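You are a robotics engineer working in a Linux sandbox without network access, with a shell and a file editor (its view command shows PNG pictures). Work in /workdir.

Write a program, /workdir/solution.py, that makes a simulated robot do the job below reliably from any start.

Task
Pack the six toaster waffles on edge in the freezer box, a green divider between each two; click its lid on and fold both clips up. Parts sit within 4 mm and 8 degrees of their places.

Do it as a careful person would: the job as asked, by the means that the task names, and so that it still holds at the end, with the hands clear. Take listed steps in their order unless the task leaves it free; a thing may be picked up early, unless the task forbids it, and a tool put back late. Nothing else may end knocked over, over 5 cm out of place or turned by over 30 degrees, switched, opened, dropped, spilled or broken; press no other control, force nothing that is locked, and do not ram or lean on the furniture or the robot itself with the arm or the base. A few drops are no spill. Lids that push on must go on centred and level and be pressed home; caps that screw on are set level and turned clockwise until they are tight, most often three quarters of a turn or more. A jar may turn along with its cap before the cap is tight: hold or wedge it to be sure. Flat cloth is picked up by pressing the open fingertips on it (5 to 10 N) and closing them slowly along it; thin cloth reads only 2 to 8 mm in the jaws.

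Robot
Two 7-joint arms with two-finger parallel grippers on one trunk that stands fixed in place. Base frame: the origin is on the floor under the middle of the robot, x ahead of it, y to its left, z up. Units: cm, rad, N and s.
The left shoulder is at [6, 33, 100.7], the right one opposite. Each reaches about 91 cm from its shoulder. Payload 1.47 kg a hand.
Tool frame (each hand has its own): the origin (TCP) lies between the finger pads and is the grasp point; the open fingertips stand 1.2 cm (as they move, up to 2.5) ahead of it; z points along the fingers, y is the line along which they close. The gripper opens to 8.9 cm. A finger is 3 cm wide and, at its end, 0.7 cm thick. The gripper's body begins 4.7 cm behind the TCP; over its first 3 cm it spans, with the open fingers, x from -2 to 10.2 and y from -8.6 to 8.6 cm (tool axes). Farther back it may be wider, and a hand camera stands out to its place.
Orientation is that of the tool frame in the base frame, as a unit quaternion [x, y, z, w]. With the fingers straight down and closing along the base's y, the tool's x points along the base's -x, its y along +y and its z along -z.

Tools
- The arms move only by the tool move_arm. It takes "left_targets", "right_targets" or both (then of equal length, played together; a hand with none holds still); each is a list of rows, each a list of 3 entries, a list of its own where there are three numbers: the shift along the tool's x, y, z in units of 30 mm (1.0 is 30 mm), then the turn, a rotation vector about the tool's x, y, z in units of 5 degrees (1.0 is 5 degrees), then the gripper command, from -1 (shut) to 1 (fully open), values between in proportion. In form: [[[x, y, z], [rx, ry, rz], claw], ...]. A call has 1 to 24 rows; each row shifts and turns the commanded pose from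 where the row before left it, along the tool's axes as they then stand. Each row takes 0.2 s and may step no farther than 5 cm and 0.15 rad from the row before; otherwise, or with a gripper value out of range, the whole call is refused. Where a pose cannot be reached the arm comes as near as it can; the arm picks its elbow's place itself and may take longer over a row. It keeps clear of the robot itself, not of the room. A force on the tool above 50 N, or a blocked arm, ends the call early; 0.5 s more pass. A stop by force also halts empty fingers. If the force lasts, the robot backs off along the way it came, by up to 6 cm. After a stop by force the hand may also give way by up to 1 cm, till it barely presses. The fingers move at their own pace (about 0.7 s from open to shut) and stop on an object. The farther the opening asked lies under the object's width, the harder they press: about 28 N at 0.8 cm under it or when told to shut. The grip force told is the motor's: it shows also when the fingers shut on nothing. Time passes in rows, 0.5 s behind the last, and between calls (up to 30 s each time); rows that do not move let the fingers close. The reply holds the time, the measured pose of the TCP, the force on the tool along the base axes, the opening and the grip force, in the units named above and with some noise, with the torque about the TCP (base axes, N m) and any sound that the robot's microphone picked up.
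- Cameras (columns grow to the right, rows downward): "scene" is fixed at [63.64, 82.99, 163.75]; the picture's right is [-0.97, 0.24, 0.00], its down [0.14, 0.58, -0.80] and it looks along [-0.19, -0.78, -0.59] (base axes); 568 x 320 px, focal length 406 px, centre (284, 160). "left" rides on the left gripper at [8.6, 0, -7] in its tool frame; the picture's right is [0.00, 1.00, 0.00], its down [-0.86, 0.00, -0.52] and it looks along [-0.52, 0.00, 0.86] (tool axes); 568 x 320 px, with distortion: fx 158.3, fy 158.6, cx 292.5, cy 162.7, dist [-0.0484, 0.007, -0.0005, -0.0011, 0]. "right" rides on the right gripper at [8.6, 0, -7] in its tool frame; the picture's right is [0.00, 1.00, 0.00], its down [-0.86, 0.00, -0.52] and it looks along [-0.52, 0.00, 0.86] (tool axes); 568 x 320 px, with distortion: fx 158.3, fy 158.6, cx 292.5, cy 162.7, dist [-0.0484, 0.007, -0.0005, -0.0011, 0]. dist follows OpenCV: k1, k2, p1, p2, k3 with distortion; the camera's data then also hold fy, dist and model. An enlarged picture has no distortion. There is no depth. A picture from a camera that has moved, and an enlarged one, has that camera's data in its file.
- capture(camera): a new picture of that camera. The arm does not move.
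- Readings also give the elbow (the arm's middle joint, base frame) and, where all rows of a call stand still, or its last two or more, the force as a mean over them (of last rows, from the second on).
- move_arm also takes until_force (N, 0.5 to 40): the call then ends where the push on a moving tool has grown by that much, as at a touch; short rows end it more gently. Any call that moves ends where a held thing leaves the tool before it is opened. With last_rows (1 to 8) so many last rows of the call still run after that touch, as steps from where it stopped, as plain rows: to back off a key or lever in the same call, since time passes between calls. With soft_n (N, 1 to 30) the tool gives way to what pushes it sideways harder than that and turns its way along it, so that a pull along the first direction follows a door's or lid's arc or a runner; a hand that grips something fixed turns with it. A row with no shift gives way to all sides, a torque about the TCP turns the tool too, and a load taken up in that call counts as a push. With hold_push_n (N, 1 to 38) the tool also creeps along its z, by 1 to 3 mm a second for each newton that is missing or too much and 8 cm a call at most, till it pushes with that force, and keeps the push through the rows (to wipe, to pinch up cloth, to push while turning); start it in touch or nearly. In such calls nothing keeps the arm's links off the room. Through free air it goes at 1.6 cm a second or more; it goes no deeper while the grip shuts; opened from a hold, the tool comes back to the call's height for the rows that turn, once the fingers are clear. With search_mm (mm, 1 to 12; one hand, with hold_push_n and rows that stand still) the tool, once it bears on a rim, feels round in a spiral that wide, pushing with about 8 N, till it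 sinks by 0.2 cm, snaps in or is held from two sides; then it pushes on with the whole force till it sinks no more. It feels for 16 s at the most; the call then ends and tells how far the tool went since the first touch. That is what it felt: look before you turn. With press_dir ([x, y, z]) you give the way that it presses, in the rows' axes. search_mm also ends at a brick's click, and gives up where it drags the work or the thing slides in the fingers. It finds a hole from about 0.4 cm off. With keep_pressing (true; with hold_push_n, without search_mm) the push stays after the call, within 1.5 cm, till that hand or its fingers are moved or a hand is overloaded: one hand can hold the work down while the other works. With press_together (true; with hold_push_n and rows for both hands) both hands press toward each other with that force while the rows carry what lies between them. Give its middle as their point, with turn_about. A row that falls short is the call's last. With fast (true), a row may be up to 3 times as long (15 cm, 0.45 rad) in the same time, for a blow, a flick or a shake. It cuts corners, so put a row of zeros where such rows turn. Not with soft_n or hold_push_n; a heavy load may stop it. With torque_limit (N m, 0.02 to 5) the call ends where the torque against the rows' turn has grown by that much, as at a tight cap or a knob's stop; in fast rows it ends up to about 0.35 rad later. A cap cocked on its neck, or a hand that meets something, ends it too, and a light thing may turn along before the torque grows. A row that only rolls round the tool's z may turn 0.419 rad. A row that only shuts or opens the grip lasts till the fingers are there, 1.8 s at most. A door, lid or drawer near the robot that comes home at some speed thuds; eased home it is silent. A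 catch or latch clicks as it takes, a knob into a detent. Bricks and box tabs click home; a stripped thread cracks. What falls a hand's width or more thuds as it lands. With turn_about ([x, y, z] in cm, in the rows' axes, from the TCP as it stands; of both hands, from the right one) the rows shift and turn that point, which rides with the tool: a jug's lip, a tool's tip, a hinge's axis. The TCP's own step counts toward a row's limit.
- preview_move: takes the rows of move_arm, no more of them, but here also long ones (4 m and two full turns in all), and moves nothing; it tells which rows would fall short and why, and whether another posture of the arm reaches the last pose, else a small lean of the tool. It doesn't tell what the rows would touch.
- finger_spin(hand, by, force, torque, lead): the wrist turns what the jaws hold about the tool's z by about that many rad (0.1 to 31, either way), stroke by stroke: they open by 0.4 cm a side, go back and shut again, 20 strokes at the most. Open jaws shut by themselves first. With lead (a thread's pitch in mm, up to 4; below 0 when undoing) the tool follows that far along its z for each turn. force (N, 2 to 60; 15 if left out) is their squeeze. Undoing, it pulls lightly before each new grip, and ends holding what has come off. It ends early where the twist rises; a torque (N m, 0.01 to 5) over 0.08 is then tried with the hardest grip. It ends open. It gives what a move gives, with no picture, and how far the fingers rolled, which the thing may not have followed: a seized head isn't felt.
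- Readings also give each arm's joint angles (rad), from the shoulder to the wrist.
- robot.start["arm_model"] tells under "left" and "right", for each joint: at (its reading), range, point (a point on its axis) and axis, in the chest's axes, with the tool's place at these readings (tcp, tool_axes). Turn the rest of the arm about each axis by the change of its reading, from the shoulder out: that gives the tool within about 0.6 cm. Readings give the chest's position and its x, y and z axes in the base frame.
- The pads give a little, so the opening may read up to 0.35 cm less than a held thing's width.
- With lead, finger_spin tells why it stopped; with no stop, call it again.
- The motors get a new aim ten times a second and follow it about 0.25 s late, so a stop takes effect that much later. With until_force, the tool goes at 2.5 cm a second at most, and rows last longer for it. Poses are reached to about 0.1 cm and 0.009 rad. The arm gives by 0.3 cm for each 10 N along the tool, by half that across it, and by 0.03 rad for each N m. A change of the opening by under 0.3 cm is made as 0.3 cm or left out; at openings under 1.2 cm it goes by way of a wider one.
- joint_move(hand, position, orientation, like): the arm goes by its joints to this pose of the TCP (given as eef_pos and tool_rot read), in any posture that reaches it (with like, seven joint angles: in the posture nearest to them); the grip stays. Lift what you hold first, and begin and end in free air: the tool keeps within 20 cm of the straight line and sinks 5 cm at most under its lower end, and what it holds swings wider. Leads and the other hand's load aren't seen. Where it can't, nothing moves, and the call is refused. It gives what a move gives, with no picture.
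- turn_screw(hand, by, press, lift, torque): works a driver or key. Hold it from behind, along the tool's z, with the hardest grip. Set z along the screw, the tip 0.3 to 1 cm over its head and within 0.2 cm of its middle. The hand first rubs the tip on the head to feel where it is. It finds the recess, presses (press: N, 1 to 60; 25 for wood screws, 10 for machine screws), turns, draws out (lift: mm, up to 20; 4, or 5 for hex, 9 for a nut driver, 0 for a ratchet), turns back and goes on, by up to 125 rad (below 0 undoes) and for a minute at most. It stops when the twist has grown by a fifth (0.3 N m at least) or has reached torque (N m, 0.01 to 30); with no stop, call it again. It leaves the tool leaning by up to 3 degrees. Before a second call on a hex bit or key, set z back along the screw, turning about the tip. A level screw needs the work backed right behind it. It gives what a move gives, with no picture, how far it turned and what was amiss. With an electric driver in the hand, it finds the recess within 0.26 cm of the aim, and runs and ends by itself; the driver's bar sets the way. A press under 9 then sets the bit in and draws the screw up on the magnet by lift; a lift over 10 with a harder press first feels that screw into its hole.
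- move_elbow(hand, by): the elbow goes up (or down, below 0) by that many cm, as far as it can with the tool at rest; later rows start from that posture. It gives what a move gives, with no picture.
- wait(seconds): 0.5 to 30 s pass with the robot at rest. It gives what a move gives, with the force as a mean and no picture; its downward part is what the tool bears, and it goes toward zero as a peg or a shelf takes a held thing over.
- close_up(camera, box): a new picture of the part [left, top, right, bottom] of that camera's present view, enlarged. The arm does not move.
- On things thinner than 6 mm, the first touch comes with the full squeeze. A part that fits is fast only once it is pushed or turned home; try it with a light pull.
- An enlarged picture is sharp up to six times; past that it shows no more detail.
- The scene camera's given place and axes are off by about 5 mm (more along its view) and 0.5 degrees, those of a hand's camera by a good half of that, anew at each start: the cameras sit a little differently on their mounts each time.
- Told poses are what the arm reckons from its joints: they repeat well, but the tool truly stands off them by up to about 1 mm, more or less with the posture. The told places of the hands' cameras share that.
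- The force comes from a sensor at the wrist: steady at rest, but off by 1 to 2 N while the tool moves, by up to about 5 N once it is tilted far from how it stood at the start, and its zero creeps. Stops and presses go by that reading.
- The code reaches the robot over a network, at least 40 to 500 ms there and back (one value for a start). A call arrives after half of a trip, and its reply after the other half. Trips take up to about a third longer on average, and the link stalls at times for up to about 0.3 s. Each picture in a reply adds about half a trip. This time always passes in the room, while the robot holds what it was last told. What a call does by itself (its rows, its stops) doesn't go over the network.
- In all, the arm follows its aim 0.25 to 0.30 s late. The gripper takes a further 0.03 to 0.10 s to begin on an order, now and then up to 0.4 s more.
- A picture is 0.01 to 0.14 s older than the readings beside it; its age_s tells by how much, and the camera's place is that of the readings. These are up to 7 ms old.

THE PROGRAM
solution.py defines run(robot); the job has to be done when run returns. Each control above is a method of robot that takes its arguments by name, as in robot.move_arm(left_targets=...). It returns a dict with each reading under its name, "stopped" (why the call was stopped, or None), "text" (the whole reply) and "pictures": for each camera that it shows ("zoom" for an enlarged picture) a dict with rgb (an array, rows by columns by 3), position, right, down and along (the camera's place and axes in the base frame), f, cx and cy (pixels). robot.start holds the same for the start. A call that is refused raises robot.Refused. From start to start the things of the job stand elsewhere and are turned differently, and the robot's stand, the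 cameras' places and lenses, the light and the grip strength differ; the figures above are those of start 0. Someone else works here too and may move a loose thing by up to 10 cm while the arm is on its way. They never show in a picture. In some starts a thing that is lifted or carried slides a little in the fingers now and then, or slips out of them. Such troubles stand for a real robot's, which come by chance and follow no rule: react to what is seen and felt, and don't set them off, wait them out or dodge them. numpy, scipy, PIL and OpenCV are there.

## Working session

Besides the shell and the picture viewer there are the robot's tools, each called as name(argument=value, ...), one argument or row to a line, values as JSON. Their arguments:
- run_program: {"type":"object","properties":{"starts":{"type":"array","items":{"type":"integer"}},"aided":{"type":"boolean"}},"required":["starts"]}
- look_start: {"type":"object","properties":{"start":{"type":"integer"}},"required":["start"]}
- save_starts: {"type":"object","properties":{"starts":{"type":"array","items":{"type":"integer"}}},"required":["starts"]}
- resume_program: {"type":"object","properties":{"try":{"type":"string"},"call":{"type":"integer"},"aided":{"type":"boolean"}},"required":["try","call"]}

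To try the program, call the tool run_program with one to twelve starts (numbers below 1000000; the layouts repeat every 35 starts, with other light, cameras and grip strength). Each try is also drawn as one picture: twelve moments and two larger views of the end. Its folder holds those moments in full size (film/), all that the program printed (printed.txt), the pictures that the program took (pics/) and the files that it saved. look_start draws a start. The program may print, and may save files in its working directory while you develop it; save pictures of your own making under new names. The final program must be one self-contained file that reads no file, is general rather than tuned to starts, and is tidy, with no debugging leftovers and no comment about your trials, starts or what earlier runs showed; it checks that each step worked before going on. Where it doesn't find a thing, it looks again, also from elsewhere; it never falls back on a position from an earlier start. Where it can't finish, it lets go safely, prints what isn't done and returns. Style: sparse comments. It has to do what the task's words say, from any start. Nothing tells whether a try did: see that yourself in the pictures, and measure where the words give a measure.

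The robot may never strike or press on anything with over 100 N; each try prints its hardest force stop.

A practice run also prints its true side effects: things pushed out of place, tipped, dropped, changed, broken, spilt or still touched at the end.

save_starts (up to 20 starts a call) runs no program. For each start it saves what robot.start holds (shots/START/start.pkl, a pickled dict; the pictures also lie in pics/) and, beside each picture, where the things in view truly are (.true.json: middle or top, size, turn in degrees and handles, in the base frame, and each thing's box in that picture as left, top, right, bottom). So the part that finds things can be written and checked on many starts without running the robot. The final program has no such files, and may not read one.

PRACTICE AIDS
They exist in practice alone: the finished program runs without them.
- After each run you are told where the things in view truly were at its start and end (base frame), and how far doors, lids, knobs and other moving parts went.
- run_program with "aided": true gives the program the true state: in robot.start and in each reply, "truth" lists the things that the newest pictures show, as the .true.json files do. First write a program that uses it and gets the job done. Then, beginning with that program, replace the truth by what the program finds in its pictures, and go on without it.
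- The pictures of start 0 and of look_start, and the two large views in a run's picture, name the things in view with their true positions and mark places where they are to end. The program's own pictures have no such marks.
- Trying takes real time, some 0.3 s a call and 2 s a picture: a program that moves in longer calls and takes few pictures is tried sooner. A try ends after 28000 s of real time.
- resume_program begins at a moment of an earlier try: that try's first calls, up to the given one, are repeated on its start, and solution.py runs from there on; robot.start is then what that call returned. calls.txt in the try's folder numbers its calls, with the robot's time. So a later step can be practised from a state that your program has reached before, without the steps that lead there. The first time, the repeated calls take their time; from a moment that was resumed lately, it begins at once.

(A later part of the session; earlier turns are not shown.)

```bash
cd /workdir; grep -n "item" runs/010_start12/log.txt; awk '$1>=100 && $1<=111' runs/010_start12/log.txt | cut -c1-220; echo; grep -E " n2 .* o1\.[3-7]" runs/010_start12/log.txt runs/010_start32/log.txt | cut -c1-120 | head -30;  awk '$1>=103 && $1<=109' runs/010_start32/log.txt | cut -c1-200; ls runs/010_start12/pics | head -8; grep -c " pic " runs/010_start12/log.txt; ls runs/010_start12/pics/*.png | wc -l
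```

```text
27:# item divider 6.2 left 35.0
41:# item divider 3.1 right 35.0
54:# item divider 0.0 right 14.999999999999998
67:# item divider -3.1 right 14.999999999999998
80:# item divider -6.2 right 14.999999999999998
94:# item toaster waffle 7.75 left 45.0
107:# item toaster waffle 4.65 left 45.0
121:# item toaster waffle 1.55 right 45.0
134:# item toaster waffle -1.55 right 25.0
147:# item toaster waffle -4.65 right 14.999999999999998
160:# item toaster waffle -7.75 right 14.999999999999998
100 t214.9 move_ r n2 p[68.02, -11.99, 101.93] F[0.5, 0.2, 0.7] o2.08/0.1 q[0.3, 0.7, 0.5, 1.2, -1.0, 1.6, 1.9]  
101 t216.8 move_ r n1 p[68.01, -11.98, 105.33] F[0.4, 0.2, 0.6] o2.08/0.0 q[0.3, 0.7, 0.4, 1.1, -1.0, 1.6, 1.8]  
102 t220.5 move_ r n10 p[44.39, 7.7, 106.81] F[0.4, 0.0, 0.6] o2.68/0.1 q[0.5, 0.4, 0.7, 1.3, -0.7, 1.7, 2.0]  
103 close_up {'camera': 'right', 'box': [239, 125, 345, 243]} pic 24
104 t223.8 move_ r n2 p[44.36, 7.69, 102.34] F[0.1, 0.2, 0.2] o2.68/0.0 q[0.5, 0.4, 0.7, 1.4, -0.7, 1.6, 2.1]  
105 t226.2 move_ r n2 p[44.37, 7.66, 102.32] F[0.4, -0.2, 0.6] o1.4/0.2 q[0.5, 0.4, 0.7, 1.4, -0.7, 1.6, 2.1]  STOP in row 2 (right hand): the held thing left the tool; the commanded pose is now the measured one
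106 t229.6 move_ r n12 p[65.44, -13.89, 109.87] F[0.3, -0.1, 0.3] o1.4/0.1 q[0.2, 0.6, 0.5, 1.0, -0.7, 1.7, 1.6]  
107 close_up {'camera': 'right', 'box': [206, 107, 354, 235]} pic 25
108 t231.7 move_ r n2 p[65.38, -13.84, 115.97] F[0.8, -0.3, 0.3] o1.4/0.1 q[0.4, 0.8, 0.4, 0.4, -0.8, 2.0, 1.4]  
109 t235.0 move_ r n6 p[65.4, -13.91, 109.94] F[0.4, 0.1, 0.8] o1.4/0.0 q[0.2, 0.6, 0.6, 1.0, -0.7, 1.7, 1.6]  
110 t236.5 move_ r n2 p[65.41, -13.91, 109.93] F[0.1, -0.2, 0.6] o2.08/0.1 q[0.2, 0.6, 0.6, 1.0, -0.7, 1.7, 1.6]  
111 t237.8 move_ r n1 p[65.44, -13.93, 113.54] F[-0.1, -0.1, 0.7] o2.08/0.1 q[0.2, 0.6, 0.5, 0.8, -0.8, 1.8, 1.5]  

runs/010_start12/log.txt:21 t46.7 move_ l n2 p[61.97, 4.59, 98.4] F[-0.4, 0.0, -0.1] o1.77/0.1 q[0.3, 0.2, 0.1, 1.9, 0.6
runs/010_start12/log.txt:27 t58.1 move_ l n2 p[72.04, -9.61, 98.31] F[-0.3, 0.2, 0.0] o1.48/0.1 q[0.5, 0.8, 0.1, 1.1, 0.
runs/010_start12/log.txt:32 t72.9 move_ r n2 p[59.03, 2.64, 98.35] F[0.2, 0.5, 0.4] o1.77/0.1 q[0.8, 0.7, -0.1, 1.1, -0.
runs/010_start12/log.txt:38 t84.1 move_ r n2 p[69.29, -11.18, 98.23] F[0.1, 0.3, 0.6] o1.48/0.1 q[0.6, 0.7, -0.1, 1.1, -
runs/010_start12/log.txt:42 t91.3 move_ r n2 p[56.25, 0.23, 98.74] F[0.0, -0.1, 0.2] o1.79/0.0 q[0.7, 0.5, 0.0, 1.4, -0.
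runs/010_start12/log.txt:48 t102.6 move_ r n2 p[66.86, -13.24, 98.64] F[0.1, 0.0, 0.0] o1.48/0.0 q[0.4, 0.6, -0.1, 1.2, 
runs/010_start12/log.txt:52 t110.1 move_ r n2 p[53.19, -1.67, 98.69] F[0.3, -0.1, 0.5] o1.79/0.1 q[0.7, 0.3, 0.0, 1.6, -
runs/010_start12/log.txt:58 t121.2 move_ r n2 p[64.22, -14.81, 98.57] F[0.2, -0.2, 0.5] o1.48/0.1 q[0.5, 0.4, -0.1, 1.4,
runs/010_start12/log.txt:62 t128.5 move_ r n2 p[50.19, -3.66, 98.8] F[0.3, -0.1, 0.5] o1.79/0.1 q[0.7, 0.2, 0.0, 1.7, -0
runs/010_start12/log.txt:68 t139.6 move_ r n2 p[61.6, -16.45, 98.71] F[-0.1, -0.3, -0.2] o1.48/0.1 q[0.5, 0.3, -0.1, 1.6
runs/010_start12/log.txt:74 t154.2 move_ l n2 p[52.45, 15.39, 102.22] F[0.0, -0.4, 0.5] o1.51/3.3 q[0.9, -0.4, -0.6, 2.5
runs/010_start12/log.txt:84 t176.3 move_ l n2 p[49.78, 12.92, 102.16] F[-0.2, -0.2, 0.2] o1.43/0.1 q[0.8, -0.4, -0.4, 2.
runs/010_start12/log.txt:95 t204.1 move_ r n2 p[47.02, 10.48, 102.14] F[0.5, 0.2, 0.9] o1.51/2.8 q[0.8, 0.7, 0.6, 1.1, -
runs/010_start12/log.txt:105 t226.2 move_ r n2 p[44.37, 7.66, 102.32] F[0.4, -0.2, 0.6] o1.4/0.2 q[0.5, 0.4, 0.7, 1.4, -
runs/010_start12/log.txt:108 t231.7 move_ r n2 p[65.38, -13.84, 115.97] F[0.8, -0.3, 0.3] o1.4/0.1 q[0.4, 0.8, 0.4, 0.4,
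runs/010_start12/log.txt:115 t245.9 move_ r n2 p[41.79, 5.14, 102.31] F[0.3, 0.0, 1.3] o1.51/3.1 q[0.2, 0.3, 0.8, 1.6, -
runs/010_start12/log.txt:125 t265.6 move_ r n2 p[39.02, 2.56, 102.3] F[0.0, 0.0, 0.4] o1.51/2.6 q[0.2, 0.1, 0.8, 1.8, -0
runs/010_start12/log.txt:137 t289.9 move_ r n2 p[84.33, -30.76, 99.13] F[-0.2, -0.5, 1.4] o1.61/27.2 q[-0.1, 0.9, 0.5, 0
runs/010_start12/log.txt:141 t299.0 move_ r n2 p[66.79, -13.76, 105.4] F[-0.6, 0.0, 5.0] o1.61/28.3 q[-0.6, 0.3, 1.0, 1.
runs/010_start12/log.txt:142 t300.3 move_ r n2 p[66.8, -13.74, 105.39] F[-2.4, -1.4, 9.1] o1.61/27.9 q[-0.6, 0.3, 1.0, 1
runs/010_start12/log.txt:143 t301.6 move_ r n2 p[66.81, -13.74, 105.37] F[-3.8, -1.2, 14.2] o1.61/27.6 q[-0.6, 0.3, 1.0,
runs/010_start12/log.txt:144 t303.0 move_ r n2 p[66.82, -13.74, 105.34] F[-6.2, -2.4, 19.1] o1.61/27.8 q[-0.6, 0.3, 1.0,
runs/010_start12/log.txt:145 t304.3 move_ r n2 p[66.86, -13.67, 105.27] F[-6.7, -3.4, 22.6] o1.61/27.5 q[-0.6, 0.3, 1.0,
runs/010_start12/log.txt:146 t305.7 move_ r n2 p[66.81, -13.73, 105.2] F[-11.0, -5.7, 26.9] o1.61/28.0 q[-0.7, 0.3, 1.0,
runs/010_start32/log.txt:19 t41.7 move_ l n2 p[64.3, 19.57, 98.63] F[-0.1, -0.2, 0.0] o1.5/0.0 q[0.4, 0.2, -0.2, 1.8, -0
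runs/010_start32/log.txt:29 t58.4 move_ l n2 p[64.42, 22.66, 98.67] F[-0.1, -0.2, 0.3] o1.5/0.0 q[0.4, 0.2, -0.2, 1.8, 0
runs/010_start32/log.txt:39 t74.9 move_ l n2 p[64.53, 25.65, 98.68] F[-0.2, 0.0, 0.0] o1.5/0.0 q[0.4, 0.2, -0.3, 1.8, 0.
runs/010_start32/log.txt:49 t91.5 move_ l n2 p[64.91, 31.85, 98.81] F[0.4, 0.0, -0.2] o1.5/0.1 q[0.4, 0.2, -0.4, 1.8, 0.
runs/010_start32/log.txt:59 t108.7 move_ l n2 p[64.78, 28.81, 98.74] F[0.0, -0.1, 0.1] o1.5/0.1 q[0.4, 0.2, -0.3, 1.8, 0
runs/010_start32/log.txt:64 t117.0 move_ l n2 p[36.81, 17.87, 102.43] F[0.1, 0.0, 1.0] o1.53/2.4 q[0.6, -0.6, -0.0, 2.5,
103 t188.0 move_ l n2 p[36.0, 32.51, 102.36] F[0.0, -0.1, 0.0] o2.69/0.1 q[0.4, -0.9, -0.3, 2.6, -0.3, 1.1, 0.3]  
104 t189.4 move_ l n2 p[36.01, 32.5, 102.4] F[0.0, -0.1, 0.3] o1.5/2.2 q[0.4, -0.9, -0.3, 2.6, -0.3, 1.1, 0.3]  
105 t192.6 move_ l n12 p[64.69, 27.14, 109.96] F[-0.5, 0.1, -0.3] o1.5/2.8 q[0.4, 0.2, -0.4, 1.5, 0.1, 1.2, 0.0]  
106 close_up {'camera': 'left', 'box': [222, 89, 383, 218]} pic 23
107 t193.8 move_ l n1 p[64.67, 27.17, 110.05] F[0.3, 0.4, -0.4] o1.5/2.9 q[0.4, 0.2, -0.4, 1.5, 0.1, 1.2, 0.0]  
108 t197.7 move_ l n8 p[64.67, 27.16, 102.32] F[-0.1, -0.3, -0.6] o1.5/3.3 q[0.4, 0.2, -0.4, 1.7, 0.1, 1.0, 0.0]  
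109 t199.1 move_ l n2 p[64.67, 27.17, 102.33] F[0.0, 0.0, -0.2] o2.07/0.1 q[0.4, 0.2, -0.4, 1.7, 0.1, 1.0, 0.0]  
000_left.json
000_left.png
000_right.json
000_right.png
000_scene.json
000_scene.png
004_right.json
004_right.png
40
43
```

```bash
cd /workdir && ls -la . src dev runs | head -120
```

```text
.:
total 64
drwxr-xr-x  9 agent agent  4096 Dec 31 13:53 .
drwxr-xr-x 22 root  root   4096 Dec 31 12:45 ..
drwxr-xr-x  2 agent agent  4096 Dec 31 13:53 dev
drwxr-xr-x  2 agent agent  4096 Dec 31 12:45 pics
drwxr-xr-x 12 agent agent  4096 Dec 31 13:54 runs
drwxr-xr-x 37 agent agent  4096 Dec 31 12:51 shots
-rw-r--r--  1 agent agent 20684 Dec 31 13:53 solution.py
drwxr-xr-x  2 agent agent  4096 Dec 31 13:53 src
drwxr-xr-x  3 agent agent  4096 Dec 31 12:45 start0
drwxr-xr-x  2 agent agent  4096 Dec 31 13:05 v

dev:
total 48
drwxr-xr-x 2 agent agent  4096 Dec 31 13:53 .
drwxr-xr-x 9 agent agent  4096 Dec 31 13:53 ..
-rw-r--r-- 1 agent agent 10402 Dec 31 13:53 aided1.py
-rw-r--r-- 1 agent agent  3830 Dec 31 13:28 base.py
-rw-r--r-- 1 agent agent  3317 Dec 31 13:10 cal0.py
-rw-r--r-- 1 agent agent   398 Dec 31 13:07 lay.py
-rw-r--r-- 1 agent agent   184 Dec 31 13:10 m4.npy
-rw-r--r-- 1 agent agent   615 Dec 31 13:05 mont.py
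-rw-r--r-- 1 agent agent   753 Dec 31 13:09 pm.py
-rw-r--r-- 1 agent agent  1733 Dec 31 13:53 spy.py

runs:
total 48
drwxr-xr-x 12 agent agent 4096 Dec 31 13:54 .
drwxr-xr-x  9 agent agent 4096 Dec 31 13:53 ..
drwxr-xr-x  4 agent agent 4096 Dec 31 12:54 003_start4
drwxr-xr-x  4 agent agent 4096 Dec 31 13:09 004_start4
drwxr-xr-x  4 agent agent 4096 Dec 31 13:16 005_start4
drwxr-xr-x  4 agent agent 4096 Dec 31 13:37 006_start4
drwxr-xr-x  4 agent agent 4096 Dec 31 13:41 007_start4
drwxr-xr-x  4 agent agent 4096 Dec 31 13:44 008_start4
drwxr-xr-x  4 agent agent 4096 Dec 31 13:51 009_start4
drwxr-xr-x  4 agent agent 4096 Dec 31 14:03 010_start12
drwxr-xr-x  4 agent agent 4096 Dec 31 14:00 010_start3
drwxr-xr-x  4 agent agent 4096 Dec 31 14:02 010_start32

src:
total 24
drwxr-xr-x 2 agent agent 4096 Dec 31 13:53 .
drwxr-xr-x 9 agent agent 4096 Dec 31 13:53 ..
-rw-r--r-- 1 agent agent 2466 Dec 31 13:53 10_head.py
-rw-r--r-- 1 agent agent 1655 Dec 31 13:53 20_view.py
-rw-r--r-- 1 agent agent 4428 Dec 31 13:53 50_arm.py
```

```bash
cd /workdir && cat src/10_head.py src/20_view.py src/50_arm.py dev/spy.py dev/aided1.py
```

```text
"""Pack six waffles and five dividers in the freezer box, click its lid on and shut both clips."""
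import itertools

import cv2
import numpy as np
from scipy.ndimage import gaussian_filter1d
from scipy.optimize import least_squares
from scipy.spatial.transform import Rotation

# Sizes in cm. A thing's x runs across the box or rack, its y along it.
COUNTER = 91.0
BOX_X, BOX_Y, BOX_H, WALL, FLOOR, PITCH = 5.5, 9.6, 6.6, 0.3, 0.4, 3.1
HINGE_X, HINGE_H, CLIP_LEN, CLIP_Y = 6.25, 4.8, 2.65, 2.4
LID_H, LID_SEAT, HANDLE_H, HANDLE_X, HANDLE_Y = 5.0, 6.25, 2.1, 0.8, 3.5
ARM_LENGTH, WRIST_BACK, WRIST_SIDE = 64.88, 24.68, 7.6
CAMERA_AT, CAMERA_AXIS = np.array([8.6, 0, -7.0]), np.array([-0.52, 0, 0.855])
FULL_OPEN, FINGER_HALF = 8.9, 1.5
UP = np.array([0, 0, 1.0])
rad = np.radians


class Stuck(Exception):
    pass


def turn(vector):
    return Rotation.from_rotvec(vector).as_matrix()


def turn_vector(matrix):
    return Rotation.from_matrix(matrix).as_rotvec()


def wrap(angle, period=2 * np.pi):
    return (angle + period / 2) % period - period / 2


def bearing(vector):
    return np.arctan2(vector[1], vector[0])


class Pose:
    def __init__(self, p=(0, 0, 0), r=None):
        self.p = np.array(p, float)
        self.r = np.eye(3) if r is None else r

    def __call__(self, points):
        return np.asarray(points, float) @ self.r.T + self.p

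    def __mul__(self, other):
        return Pose(self(other.p), self.r @ other.r)

    def __add__(self, shift):
        return Pose(self.p + shift, self.r)

    def inverse(self):
        return Pose(-self.p @ self.r, self.r.T)

    def at_height(self, z):
        return Pose([self.p[0], self.p[1], z], self.r)

    def facing(self, heading):
        """The same symmetric thing, with its x as near to the heading as can be."""
        return self if np.cos(self.yaw - heading) >= 0 else self * HALF_TURN

    @property
    def yaw(self):
        return bearing(self.r[:, 0])


HALF_TURN = Pose(r=turn(np.pi * UP))


def level(p, yaw):
    return Pose(p, turn(yaw * UP))


def hand_frame(heading, lean=0.0, roll=0.0):
    """Fingers down, camera toward the heading; lean swings the tips that way, roll to its left."""
    return turn(heading * UP) @ turn([np.pi + roll, 0, 0]) @ turn([0, lean, 0])


def hand_heading(r):
    return np.arctan2(r[1, 0] + r[0, 1], r[0, 0] - r[1, 1])


def tips_ahead(opening):
    return np.interp(opening, [0, 2, 4, 6, 7, FULL_OPEN], [2.47, 2.42, 2.27, 1.97, 1.75, 1.2])


class View:
    """A picture and its camera, corrected by the camera's error on its mount."""

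    def __init__(self, picture, mount=None):
        self.rgb = np.ascontiguousarray(picture["rgb"], np.uint8)
        self.lens = np.array([[picture["f"], 0, picture["cx"] - 0.5],
                              [0, picture.get("fy", picture["f"]), picture["cy"] - 0.5], [0, 0, 1]])
        self.dist = np.array(picture.get("dist", np.zeros(5)), float)
        axes = np.column_stack([picture["right"], picture["down"], picture["along"]])
        self.told = Pose(picture["position"], Rotation.from_matrix(axes).as_matrix())
        self.pose = self.told * (mount or Pose())

    def project(self, points):
        c = (np.asarray(points, float) - self.pose.p) @ self.pose.r
        depth = np.maximum(c[..., 2], 1e-2)
        x, y = c[..., 0] / depth, c[..., 1] / depth
        k1, k2, p1, p2, k3 = self.dist
        rr = np.minimum(x * x + y * y, 8)
        gain = 1 + rr * (k1 + rr * (k2 + rr * k3)) + 2 * np.clip(p1 * y + p2 * x, -0.1, 0.1)
        x, y = x * gain + p2 * rr, y * gain + p1 * rr
        return np.stack([self.lens[0, 0] * x + self.lens[0, 2], self.lens[1, 1] * y + self.lens[1, 2]], -1)

    def rays(self, pixels):
        flat = cv2.undistortPointsIter(np.asarray(pixels, float).reshape(-1, 1, 2), self.lens, self.dist,
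                                       None, None, (3, 30, 1e-6)).reshape(-1, 2)
        return np.column_stack([flat, np.ones(len(flat))]) @ self.pose.r.T

    def on_plane(self, pixels, z):
        rays = self.rays(pixels)
        return self.pose.p + rays * ((z - self.pose.p[2]) / np.minimum(rays[:, 2:], -1e-3))


class Arm:
    def __init__(self, robot, side, readings):
        self.robot, self.side, self.readings = robot, side, readings
        model = robot.start["arm_model"][side]
        self.shoulder = np.add(readings["chest position"], model["point"][0])
        self.wrist_sign = -np.sign(np.dot(model["axis"][6], model["tool_axes"][2]))
        self.aim, self.jaw = self.pose, FULL_OPEN
        self.mount = None
        self.heard = []

    def read(self, name):
        return np.array(self.readings[f"{self.side}_{name}"], float)

    @property
    def pose(self):
        return Pose(self.read("eef_pos"), Rotation.from_quat(self.read("tool_rot")).as_matrix())

    def slack(self, *poses):
        """How much farther the arm could stretch at the worst of these poses."""
        spans = []
        for pose in poses:
            wrist = (pose([0, 0, -WRIST_BACK]) - self.shoulder) @ pose.r
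            spans.append(np.hypot(wrist[2], np.hypot(*wrist[:2]) - WRIST_SIDE))
        return ARM_LENGTH - max(spans)

    def between(self, start, goal, step):
        """Poses from start to goal, turning the way that the wrist joint has room for."""
        swing = wrap(hand_heading(goal.r) - hand_heading(start.r))
        if abs(swing) > 0.5:
            wrist = (self.wrist_sign * self.read("joint angles")[6]
                     + wrap(hand_heading(start.r) - hand_heading(self.aim.r))
                     - wrap(bearing(goal.p - self.shoulder) - bearing(self.aim.p - self.shoulder)))
            swing = wrap(wrist + swing) - wrist
        rest = turn_vector((turn(swing * UP) @ start.r).T @ goal.r)
        count = int(max(np.linalg.norm(goal.p - start.p) / step, (abs(swing) + np.linalg.norm(rest)) / 0.145)) + 1
        return [Pose(start.p + t * (goal.p - start.p), turn(t * swing * UP) @ start.r @ turn(t * rest))
                for t in np.arange(1, count + 1) / count]

    def rows(self, poses):
        claw = float(np.clip(2 * self.jaw / FULL_OPEN - 1, -1, 1))
        steps = [a.inverse() * b for a, b in zip([self.aim] + poses, poses)]
        return [[(s.p / 3).tolist(), (turn_vector(s.r) / rad(5)).tolist(), claw] for s in steps]

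    def send(self, poses, pressing=False, **options):
        reply = self.robot.move_arm(**{self.side + "_targets": self.rows(poses)}, **options)
        self.readings.update(reply)
        self.heard += [word for word in ("snap", "click", "thud") for _ in range(str(reply.get("heard")).count(word))]
        miss = poses[-1].inverse() * self.pose
        twist = turn_vector(miss.r)
        short = not pressing and (np.linalg.norm(miss.p) > 0.4 or np.linalg.norm(twist) > 0.03)
        if reply["stopped"] or short:
            self.aim = self.pose
        elif pressing:
            self.aim = poses[-1]
        else:
            self.aim = poses[-1] * Pose(0.3 * miss.p, turn(0.3 * twist))
        return reply["stopped"] or ("fell short" if short else None)

    def move(self, *goals, jaw=None, step=4.0, **options):
        """Go through the goals. Returns None, or why the hand did not get there."""
        if jaw is not None:
            self.jaw = jaw
        poses = []
        for goal in goals:
            poses += self.between(poses[-1] if poses else self.aim, goal, step)
        for k in range(0, len(poses), 24):
            trouble = self.send(poses[k:k + 24], **options)
            if trouble:
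                return trouble
        return None

    def grip(self, width):
        self.jaw = width
        self.send([self.aim] * 2, pressing=True)
        return float(self.read("opening"))

    def look(self, points=None):
        """A new picture, enlarged round these points if some are given."""
        if points is None:
            return View(self.robot.capture(camera=self.side)["pictures"][self.side], self.mount)
        wide = View(self.robot.start["pictures"][self.side])
        wide.pose = self.pose * Pose(CAMERA_AT, np.column_stack([[0, 1, 0], np.cross(CAMERA_AXIS, [0, 1, 0]), CAMERA_AXIS]))
        return zoom(self.robot, self.side, wide, points, self.mount)


def zoom(robot, camera, wide, points, mount=None):
    pixels = wide.project(points).reshape(-1, 2)
    size = np.array(wide.rgb.shape[1::-1])
    low = np.clip(pixels.min(0), 0, size - 40)
    high = np.clip(pixels.max(0), low + 40, size)
    reply = robot.close_up(camera=camera, box=[int(v) for v in (*low, *high)])
    return View(reply["pictures"]["zoom"], mount)


import pickle, time
np.set_printoptions(precision=2, suppress=True, linewidth=200)
class Spy:
    """Logs every call to log.txt and log.pkl."""
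    def __init__(s, robot):
        s.r = robot; s.start = robot.start; s.Refused = robot.Refused; s.log = []; s.n = 0; s.npic = 0
        s.truth = robot.start.get('truth'); s.f = open('log.txt', 'w'); s.last = robot.start
    def note(s, *a, **data):
        s.f.write('# ' + ' '.join(str(x) for x in a) + '\n'); s.f.flush()
        if data: s.log.append(dict(note=a[0], pic=s.npic-1, truth=s.truth, **data))
    def close(s):
        pickle.dump(s.log, open('log.pkl', 'wb')); s.f.close()
    def __getattr__(s, name):
        def call(**kw):
            rep = getattr(s.r, name)(**kw); s.n += 1
            if rep.get('pictures'):
                s.truth = rep.get('truth'); s.npic += 1
                s.f.write(f"{s.n} {name} {kw} pic {s.npic-1}\n")
            elif 'time_s' in rep:
                s.last = rep
                for h in ('left', 'right'):
                    if h+'_targets' in kw or kw.get('hand') == h:
                        s.f.write(f"{s.n} t{rep['time_s']} {name[:5]} {h[0]} n{len(kw.get(h+'_targets',[]))} p{rep[h+'_eef_pos']} F{rep[h+'_force']} o{rep[h+'_opening']}/{rep[h+'_grip_force']} q{np.round(rep[h+'_joint angles'],1).tolist()} {rep.get('heard') or ''} {'STOP '+rep['stopped'][8:110] if rep['stopped'] else ''}\n")
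            else: s.f.write(f"{s.n} {name} {rep['text'][:300]}\n")
            s.log.append(dict(call=name, n=s.n, pic=s.npic-1 if rep.get('pictures') else None, kw={k: v for k, v in kw.items() if 'targets' not in k}, rep={k: v for k, v in rep.items() if k not in ('pictures', 'text')}))
            return rep
        return call

def block(x, y, z0, z1): return np.array(list(itertools.product((-x, x), (-y, y), (z0, z1))))
def run(robot):
    robot = Spy(robot)
    try: work(robot)
    except Stuck as e: print('STUCK', e)
    finally: robot.close()
def work(robot):
    rd = dict(robot.start); arms = [Arm(robot, s, rd) for s in ('left', 'right')]
    def true(name, near=None):
        L = [t for t in robot.truth if t['name'] == name]
        if near is not None: L.sort(key=lambda t: np.linalg.norm(np.array(t['centre'])[:2]-near[:2]))
        return [level(t['centre'], rad(t['yaw'])) for t in L]
    def go(a, *g, **k):
        t = a.move(*g, **k)
        if t and 'force on the tool changed' not in t: print('!!', robot.n, a.side, t[:150], g[-1].p, a.pose.p, a.read('joint angles'))
        return t
    def look(a, what, pts=None, **kw):
        a.look(pts); robot.note(what, side=a.side, p=a.pose.p, r=a.pose.r, opening=float(a.read('opening')), **kw)
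    box = true('freezer box')[0].at_height(COUNTER); lid = true('freezer box lid')[0]
    src = {n: true(n) for n in ('divider', 'toaster waffle')}
    main, other = sorted(arms, key=lambda a: np.linalg.norm(a.shoulder-lid.p))
    def park(a):
        s = np.sign(a.shoulder[1]); g = Pose(a.shoulder+[27, 12*s, 20], hand_frame(0))
        go(a, a.aim.at_height(max(a.aim.p[2], 108))+(a.shoulder-a.aim.p)*[.1,.1,0], Pose(g.p, a.aim.r) if abs(wrap(hand_heading(a.aim.r))) < 0 else g)
    def rise(a, z=107.5):
        return a.aim.at_height(max(z, a.aim.p[2]))
    def calib(a):
        c = np.mean([d.p for d in src['divider']], 0); c[2] = 95; d = c-a.shoulder; r = bearing(d); c[:2] = a.shoulder[:2]+d[:2]/np.hypot(*d[:2])*min(np.hypot(*d[:2])+3,50)
        for yaw, lean in ((75, 25), (0, 0), (0, 50), (-75, 25)):
            R = hand_frame(r+rad(yaw), rad(lean))
            go(a, Pose(c-R@(CAMERA_AT+(24 if lean<40 else 27)*CAMERA_AXIS), R), jaw=FULL_OPEN); look(a, 'calib')
        a.mount = Pose()
    park(other); calib(main); cur = [main]
    def use(a):
        if a is not cur[0]:
            park(cur[0]); cur[0] = a
            if a.mount is None: calib(a)
    def seebox(a, tag):
        nonlocal box
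        look(a, tag, box(block(9.2, 10, 4, 7)), box=(box.p, box.yaw)); n = true('freezer box')
        if not n: look(a, 'wide'); n = true('freezer box')
        n = n[0].at_height(COUNTER).facing(box.yaw); d = np.linalg.norm(n.p-box.p)
        if d > 0.5: print('MOVED box', robot.n, box.p, n.p, np.degrees(n.yaw-box.yaw))
        box = n; return d
    for name, cnt, half, jaw, squeeze in (('divider', 5, 3.7, 1.8, 0), ('toaster waffle', 6, 4.95, 2.7, 1.4)):
        ys = sorted((PITCH*(k-(cnt-1)/2) for k in range(cnt)), key=lambda y: -np.linalg.norm(box([0, y, 0])-main.shoulder))
        left = sorted(src[name], key=lambda p: -np.linalg.norm(p.p-main.shoulder))
        for y in ys:
            high = (99.6 if cnt == 5 else 101.9)+half
            def slot(a): return (box*Pose([0, y, FLOOR+half])).facing(bearing(box.p-a.shoulder))
            def hold(lean):
                R = hand_frame(0, lean); d = 2.6 if cnt == 5 else 2.1-1.25*np.sin(lean)
                return Pose(np.array([0.9*np.sin(lean), 0, half-d])-2.45*R[:, 2], R)
            for a, lean in [(a, rad(l)) for a in (main, other) for l in (15, 25, 35, 45)]:
                if a.slack(slot(a).at_height(high)*hold(lean)) > 1: break
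            else: raise Stuck('reach')
            use(a); H = hold(lean); it = left.pop(0).facing(bearing(box.p-np.mean([p.p for p in src['toaster waffle']],0)))
            robot.note('item', name, y, a.side, np.degrees(lean))
            for k in range(3):
                go(a, rise(a), (it*H).at_height(107.5), it*H+4.5*UP, jaw=jaw)
                look(a, 'pick '+name, it(block(6, 5, -half, half)), item=(it.p, it.yaw)); n = true(name, it.p)
                if n and np.linalg.norm(n[0].p-it.p) < 0.6: it = n[0].facing(it.yaw); break
                go(a, rise(a, 112)); look(a, 'wide'); n = [p for p in true(name) if np.any(abs(box.inverse()(p.p)[:2]) > [5, 9])]
                print('MOVED', name, robot.n, it.p, [p.p for p in n]); left = sorted(n, key=lambda p: -np.linalg.norm(p.p-main.shoulder)); it = left.pop(0).facing(it.yaw)
            if go(a, it*H+3.2*UP, it*H, until_force=4): print('pick blocked', name, robot.n, a.pose.p-(it*H).p)
            a.grip(squeeze); H = it.inverse()*a.pose
            if go(a, it*H+3*UP, it.at_height(high+0.4)*H, slot(a).at_height(high)*H, slot(a).at_height(98.4+half+(cnt-5)*0.9)*H):
                robot.wait(seconds=1); look(a, 'dropped'); print([(t['centre'], t['yaw'], t['tilt']) for t in robot.truth if t['name'] == name]); a.grip(3); continue
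            seebox(a, 'place '+name)
            e = a.pose*H.inverse(); n = [t for t in robot.truth if t['name'] == name]; n.sort(key=lambda t: np.linalg.norm(t['centre']-e.p))
            d = e.inverse()(n[0]['centre'])
            if np.linalg.norm(d) > 0.25: print('SLID', name, robot.n, d, n[0]['tilt'], n[0]['foot_top_z']); H = Pose(-d*[1,0,1])*H
            go(a, slot(a)*H+(6.7 if cnt == 5 else 7.9)*UP)
            t = go(a, slot(a)*H+0.1*UP, until_force=4, step=1); gap = (a.pose.p-(slot(a)*H).p)[2]
            if gap > 0.5: print('place blocked', name, robot.n, gap)
            a.grip(1.5 if cnt == 5 else 2.1); go(a, a.aim+3.5*UP)
    use(main); a = main
    go(a, Pose(box.p+[-4,0,16], hand_frame(bearing(box.p-a.shoulder)-0.5, rad(30))), jaw=FULL_OPEN); seebox(a, 'full')
    for t in robot.truth:
        if t['name'] in src:
            d = box.inverse()(t['centre']); w = t['name'] != 'divider'
            if abs(d[0]) > .35 or abs(wrap(d[1]-w*PITCH/2, PITCH)) > .3 or abs(d[2]-4.1-1.25*w) > .2: print('OFF', t['name'], d, t['tilt'])
    for k in range(3):
        opts = []
        for lean in (10, 20, 30, 40, 50, 60):
            for q in range(4):
                R = hand_frame(q*np.pi/2, rad(lean)); w = 1.6 if q % 2 else 7.0
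                H = Pose(turn(q*np.pi/2*UP)@[-1.5*max(0, 1-lean/45), 0, LID_H+0.25]-R@[-1.5, 0, tips_ahead(w)], R)
                l = lid.at_height(COUNTER)
                for b in (box, box*HALF_TURN):
                    s = min(a.slack(l*H+3*UP), a.slack(b*H+11*UP))
                    if s > 1: opts.append((lean+(0 if q % 2 else 25)+10*abs(wrap(hand_heading((b*H).r)-bearing(b.p-a.shoulder)))+10*abs(wrap(hand_heading((l*H).r)-bearing(l.p-a.shoulder))), lean, w, H, b.yaw))
        if not opts: raise Stuck('lid reach')
        _, lean, w, H, by = min(opts, key=lambda o: o[0]); robot.note('lid', lean, w)
        def within(p):
            while a.slack(p) < 1: p = p+(a.shoulder-p.p)*[.01, .01, 0]
            return p
        go(a, within((l*H).at_height(108)), within(l*H+5*UP), l*H+3*UP, jaw=4 if w < 2 else FULL_OPEN)
        look(a, 'pick lid'); n = true('freezer box lid')[0].facing(lid.yaw); d = np.linalg.norm(n.p-lid.p); lid = n
        if d < 0.6: break
        print('MOVED lid', robot.n, d)
    l = lid.at_height(COUNTER); box = box.facing(by)
    if go(a, l*H, until_force=4): print('lid pick blocked', a.pose.p-(l*H).p)
    o = a.grip(w-1.2); H = l.inverse()*a.pose; robot.note('lid grip', o)
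    if go(a, l*H+3*UP, within(l*H+11.2*UP), box*H+11*UP): look(a, 'dropped'); raise Stuck('lid')
    look(a, 'held lid'); e = a.pose*H.inverse(); d = e.inverse()(true('freezer box lid')[0].p)-[0, 0, 3.55]
    if np.linalg.norm(d) > 0.25: print('SLID lid', d, [t for t in robot.truth if t['name'] == 'freezer box lid']); H = Pose(-d)*H
    n = true('freezer box')
    if n and np.linalg.norm(n[0].p[:2]-box.p[:2]) > .5: print('MOVED box under lid'); box = n[0].at_height(COUNTER).facing(by); go(a, box*H+11*UP)
    go(a, box*H+5.7*UP, until_force=5, step=1); print('lid', lean, w, 'rests at %.2f' % (a.pose.p-(box*H).p)[2], end=' ')
    for k in range(14):
        a.send([a.aim+(-0.2)*UP, a.aim+(-0.4)*UP], pressing=True)
        if 'snap' in a.heard or a.read('force')[2] > 40: break
    print(a.heard, a.read('force'), '%.2f' % (a.pose.p-(box*H).p)[2])
    a.move(a.aim+(0.4*k+.4)*UP, pressing=True); a.grip(4 if w < 2 else FULL_OPEN); go(a, a.aim+3*UP); look(a, 'lid on'); box = true('freezer box lid')[0].at_height(COUNTER)
    def pusher(a, side, leans):
        best = []
        for out, inward in leans:
            for roll in (0, 15, -15, 25, -25, 35, -35, 45, -45):
                R = hand_frame(np.pi, rad(out), rad(roll)) if inward else hand_frame(0, -rad(out), rad(roll))
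                T = Pose(-R@[1.5 if inward else -1.5, 0, 2.45], R)
                s = a.slack(side*Pose([10, 0, 8])*T)
                best.append((abs(roll)+out*.5+60*max(0, 2-s)+25*abs(wrap(hand_heading((side*T).r)-bearing(side.p-a.shoulder))), T, out, inward, roll, s))
        b = min(best, key=lambda o: o[0]); robot.note('pusher', a.side, b[2:]); return b[1], b[3]
    mine, theirs = min(((box, box*HALF_TURN), (box*HALF_TURN, box)), key=lambda s: np.linalg.norm(s[0]([7, 0, 0])-main.shoulder)+np.linalg.norm(s[1]([7, 0, 0])-other.shoulder))
    for side in (theirs, mine):
        T, inward = pusher(a, side, ((0, 0), (25, 1)))
        at = lambda x, z: side*Pose([x, 0, z])*T
        go(a, within(rise(a, 109)), within(at(10, 15)), within(at(10, 12)), at(10, 8), jaw=0); look(a, 'clip')
        if go(a, at(9.7, 4.3), until_force=4): print('clip approach blocked', robot.n)
        r = 2.3 if inward else 2.45
        go(a, *[at(HINGE_X+r*np.cos(t), 4.3+2.55*np.sin(t)) for t in rad([0, 0, 10, 20, 30, 40, 50, 60, 68, 75])])
        if side is theirs: go(a, at(9, 8), within(at(10, 12)), within(at(10, 15))); look(a, 'folded')
    b = other; T2, _ = pusher(b, theirs, ((0, 0), (25, 1), (35, 1), (45, 1), (55, 1)))
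    a, b = b, a
    go(a, within(theirs*Pose([12, 0, 18])*T2), theirs*Pose([10, 0, 7.1])*T2, jaw=0); look(a, 'helper')
    go(a, theirs*Pose([7.0, 0, 7.1])*T2); a, b = b, a
    for k in range(16):
        for m, s in ((a, mine), (b, theirs)):
            if (a.heard+b.heard).count('click') < 2: m.send([m.aim+(-0.2)*s.r[:, 0]], pressing=True)
        f = a.read('force')@mine.r[:, 0]
        if (a.heard+b.heard).count('click') >= 2 or f > 36: break
    print('clips', a.heard, b.heard, 'F %.1f' % f, k)
    go(b, b.aim+3*theirs.r[:, 0]+0.2*k*theirs.r[:, 0]); go(a, a.aim+(2+.2*k)*mine.r[:, 0]); look(b, 'shut'); park(b)
    go(a, within(rise(a, 109)), Pose(box.p+[-6, 0, 20], hand_frame(bearing(box.p-a.shoulder), rad(30))), jaw=FULL_OPEN); look(a, 'end'); park(a)
```

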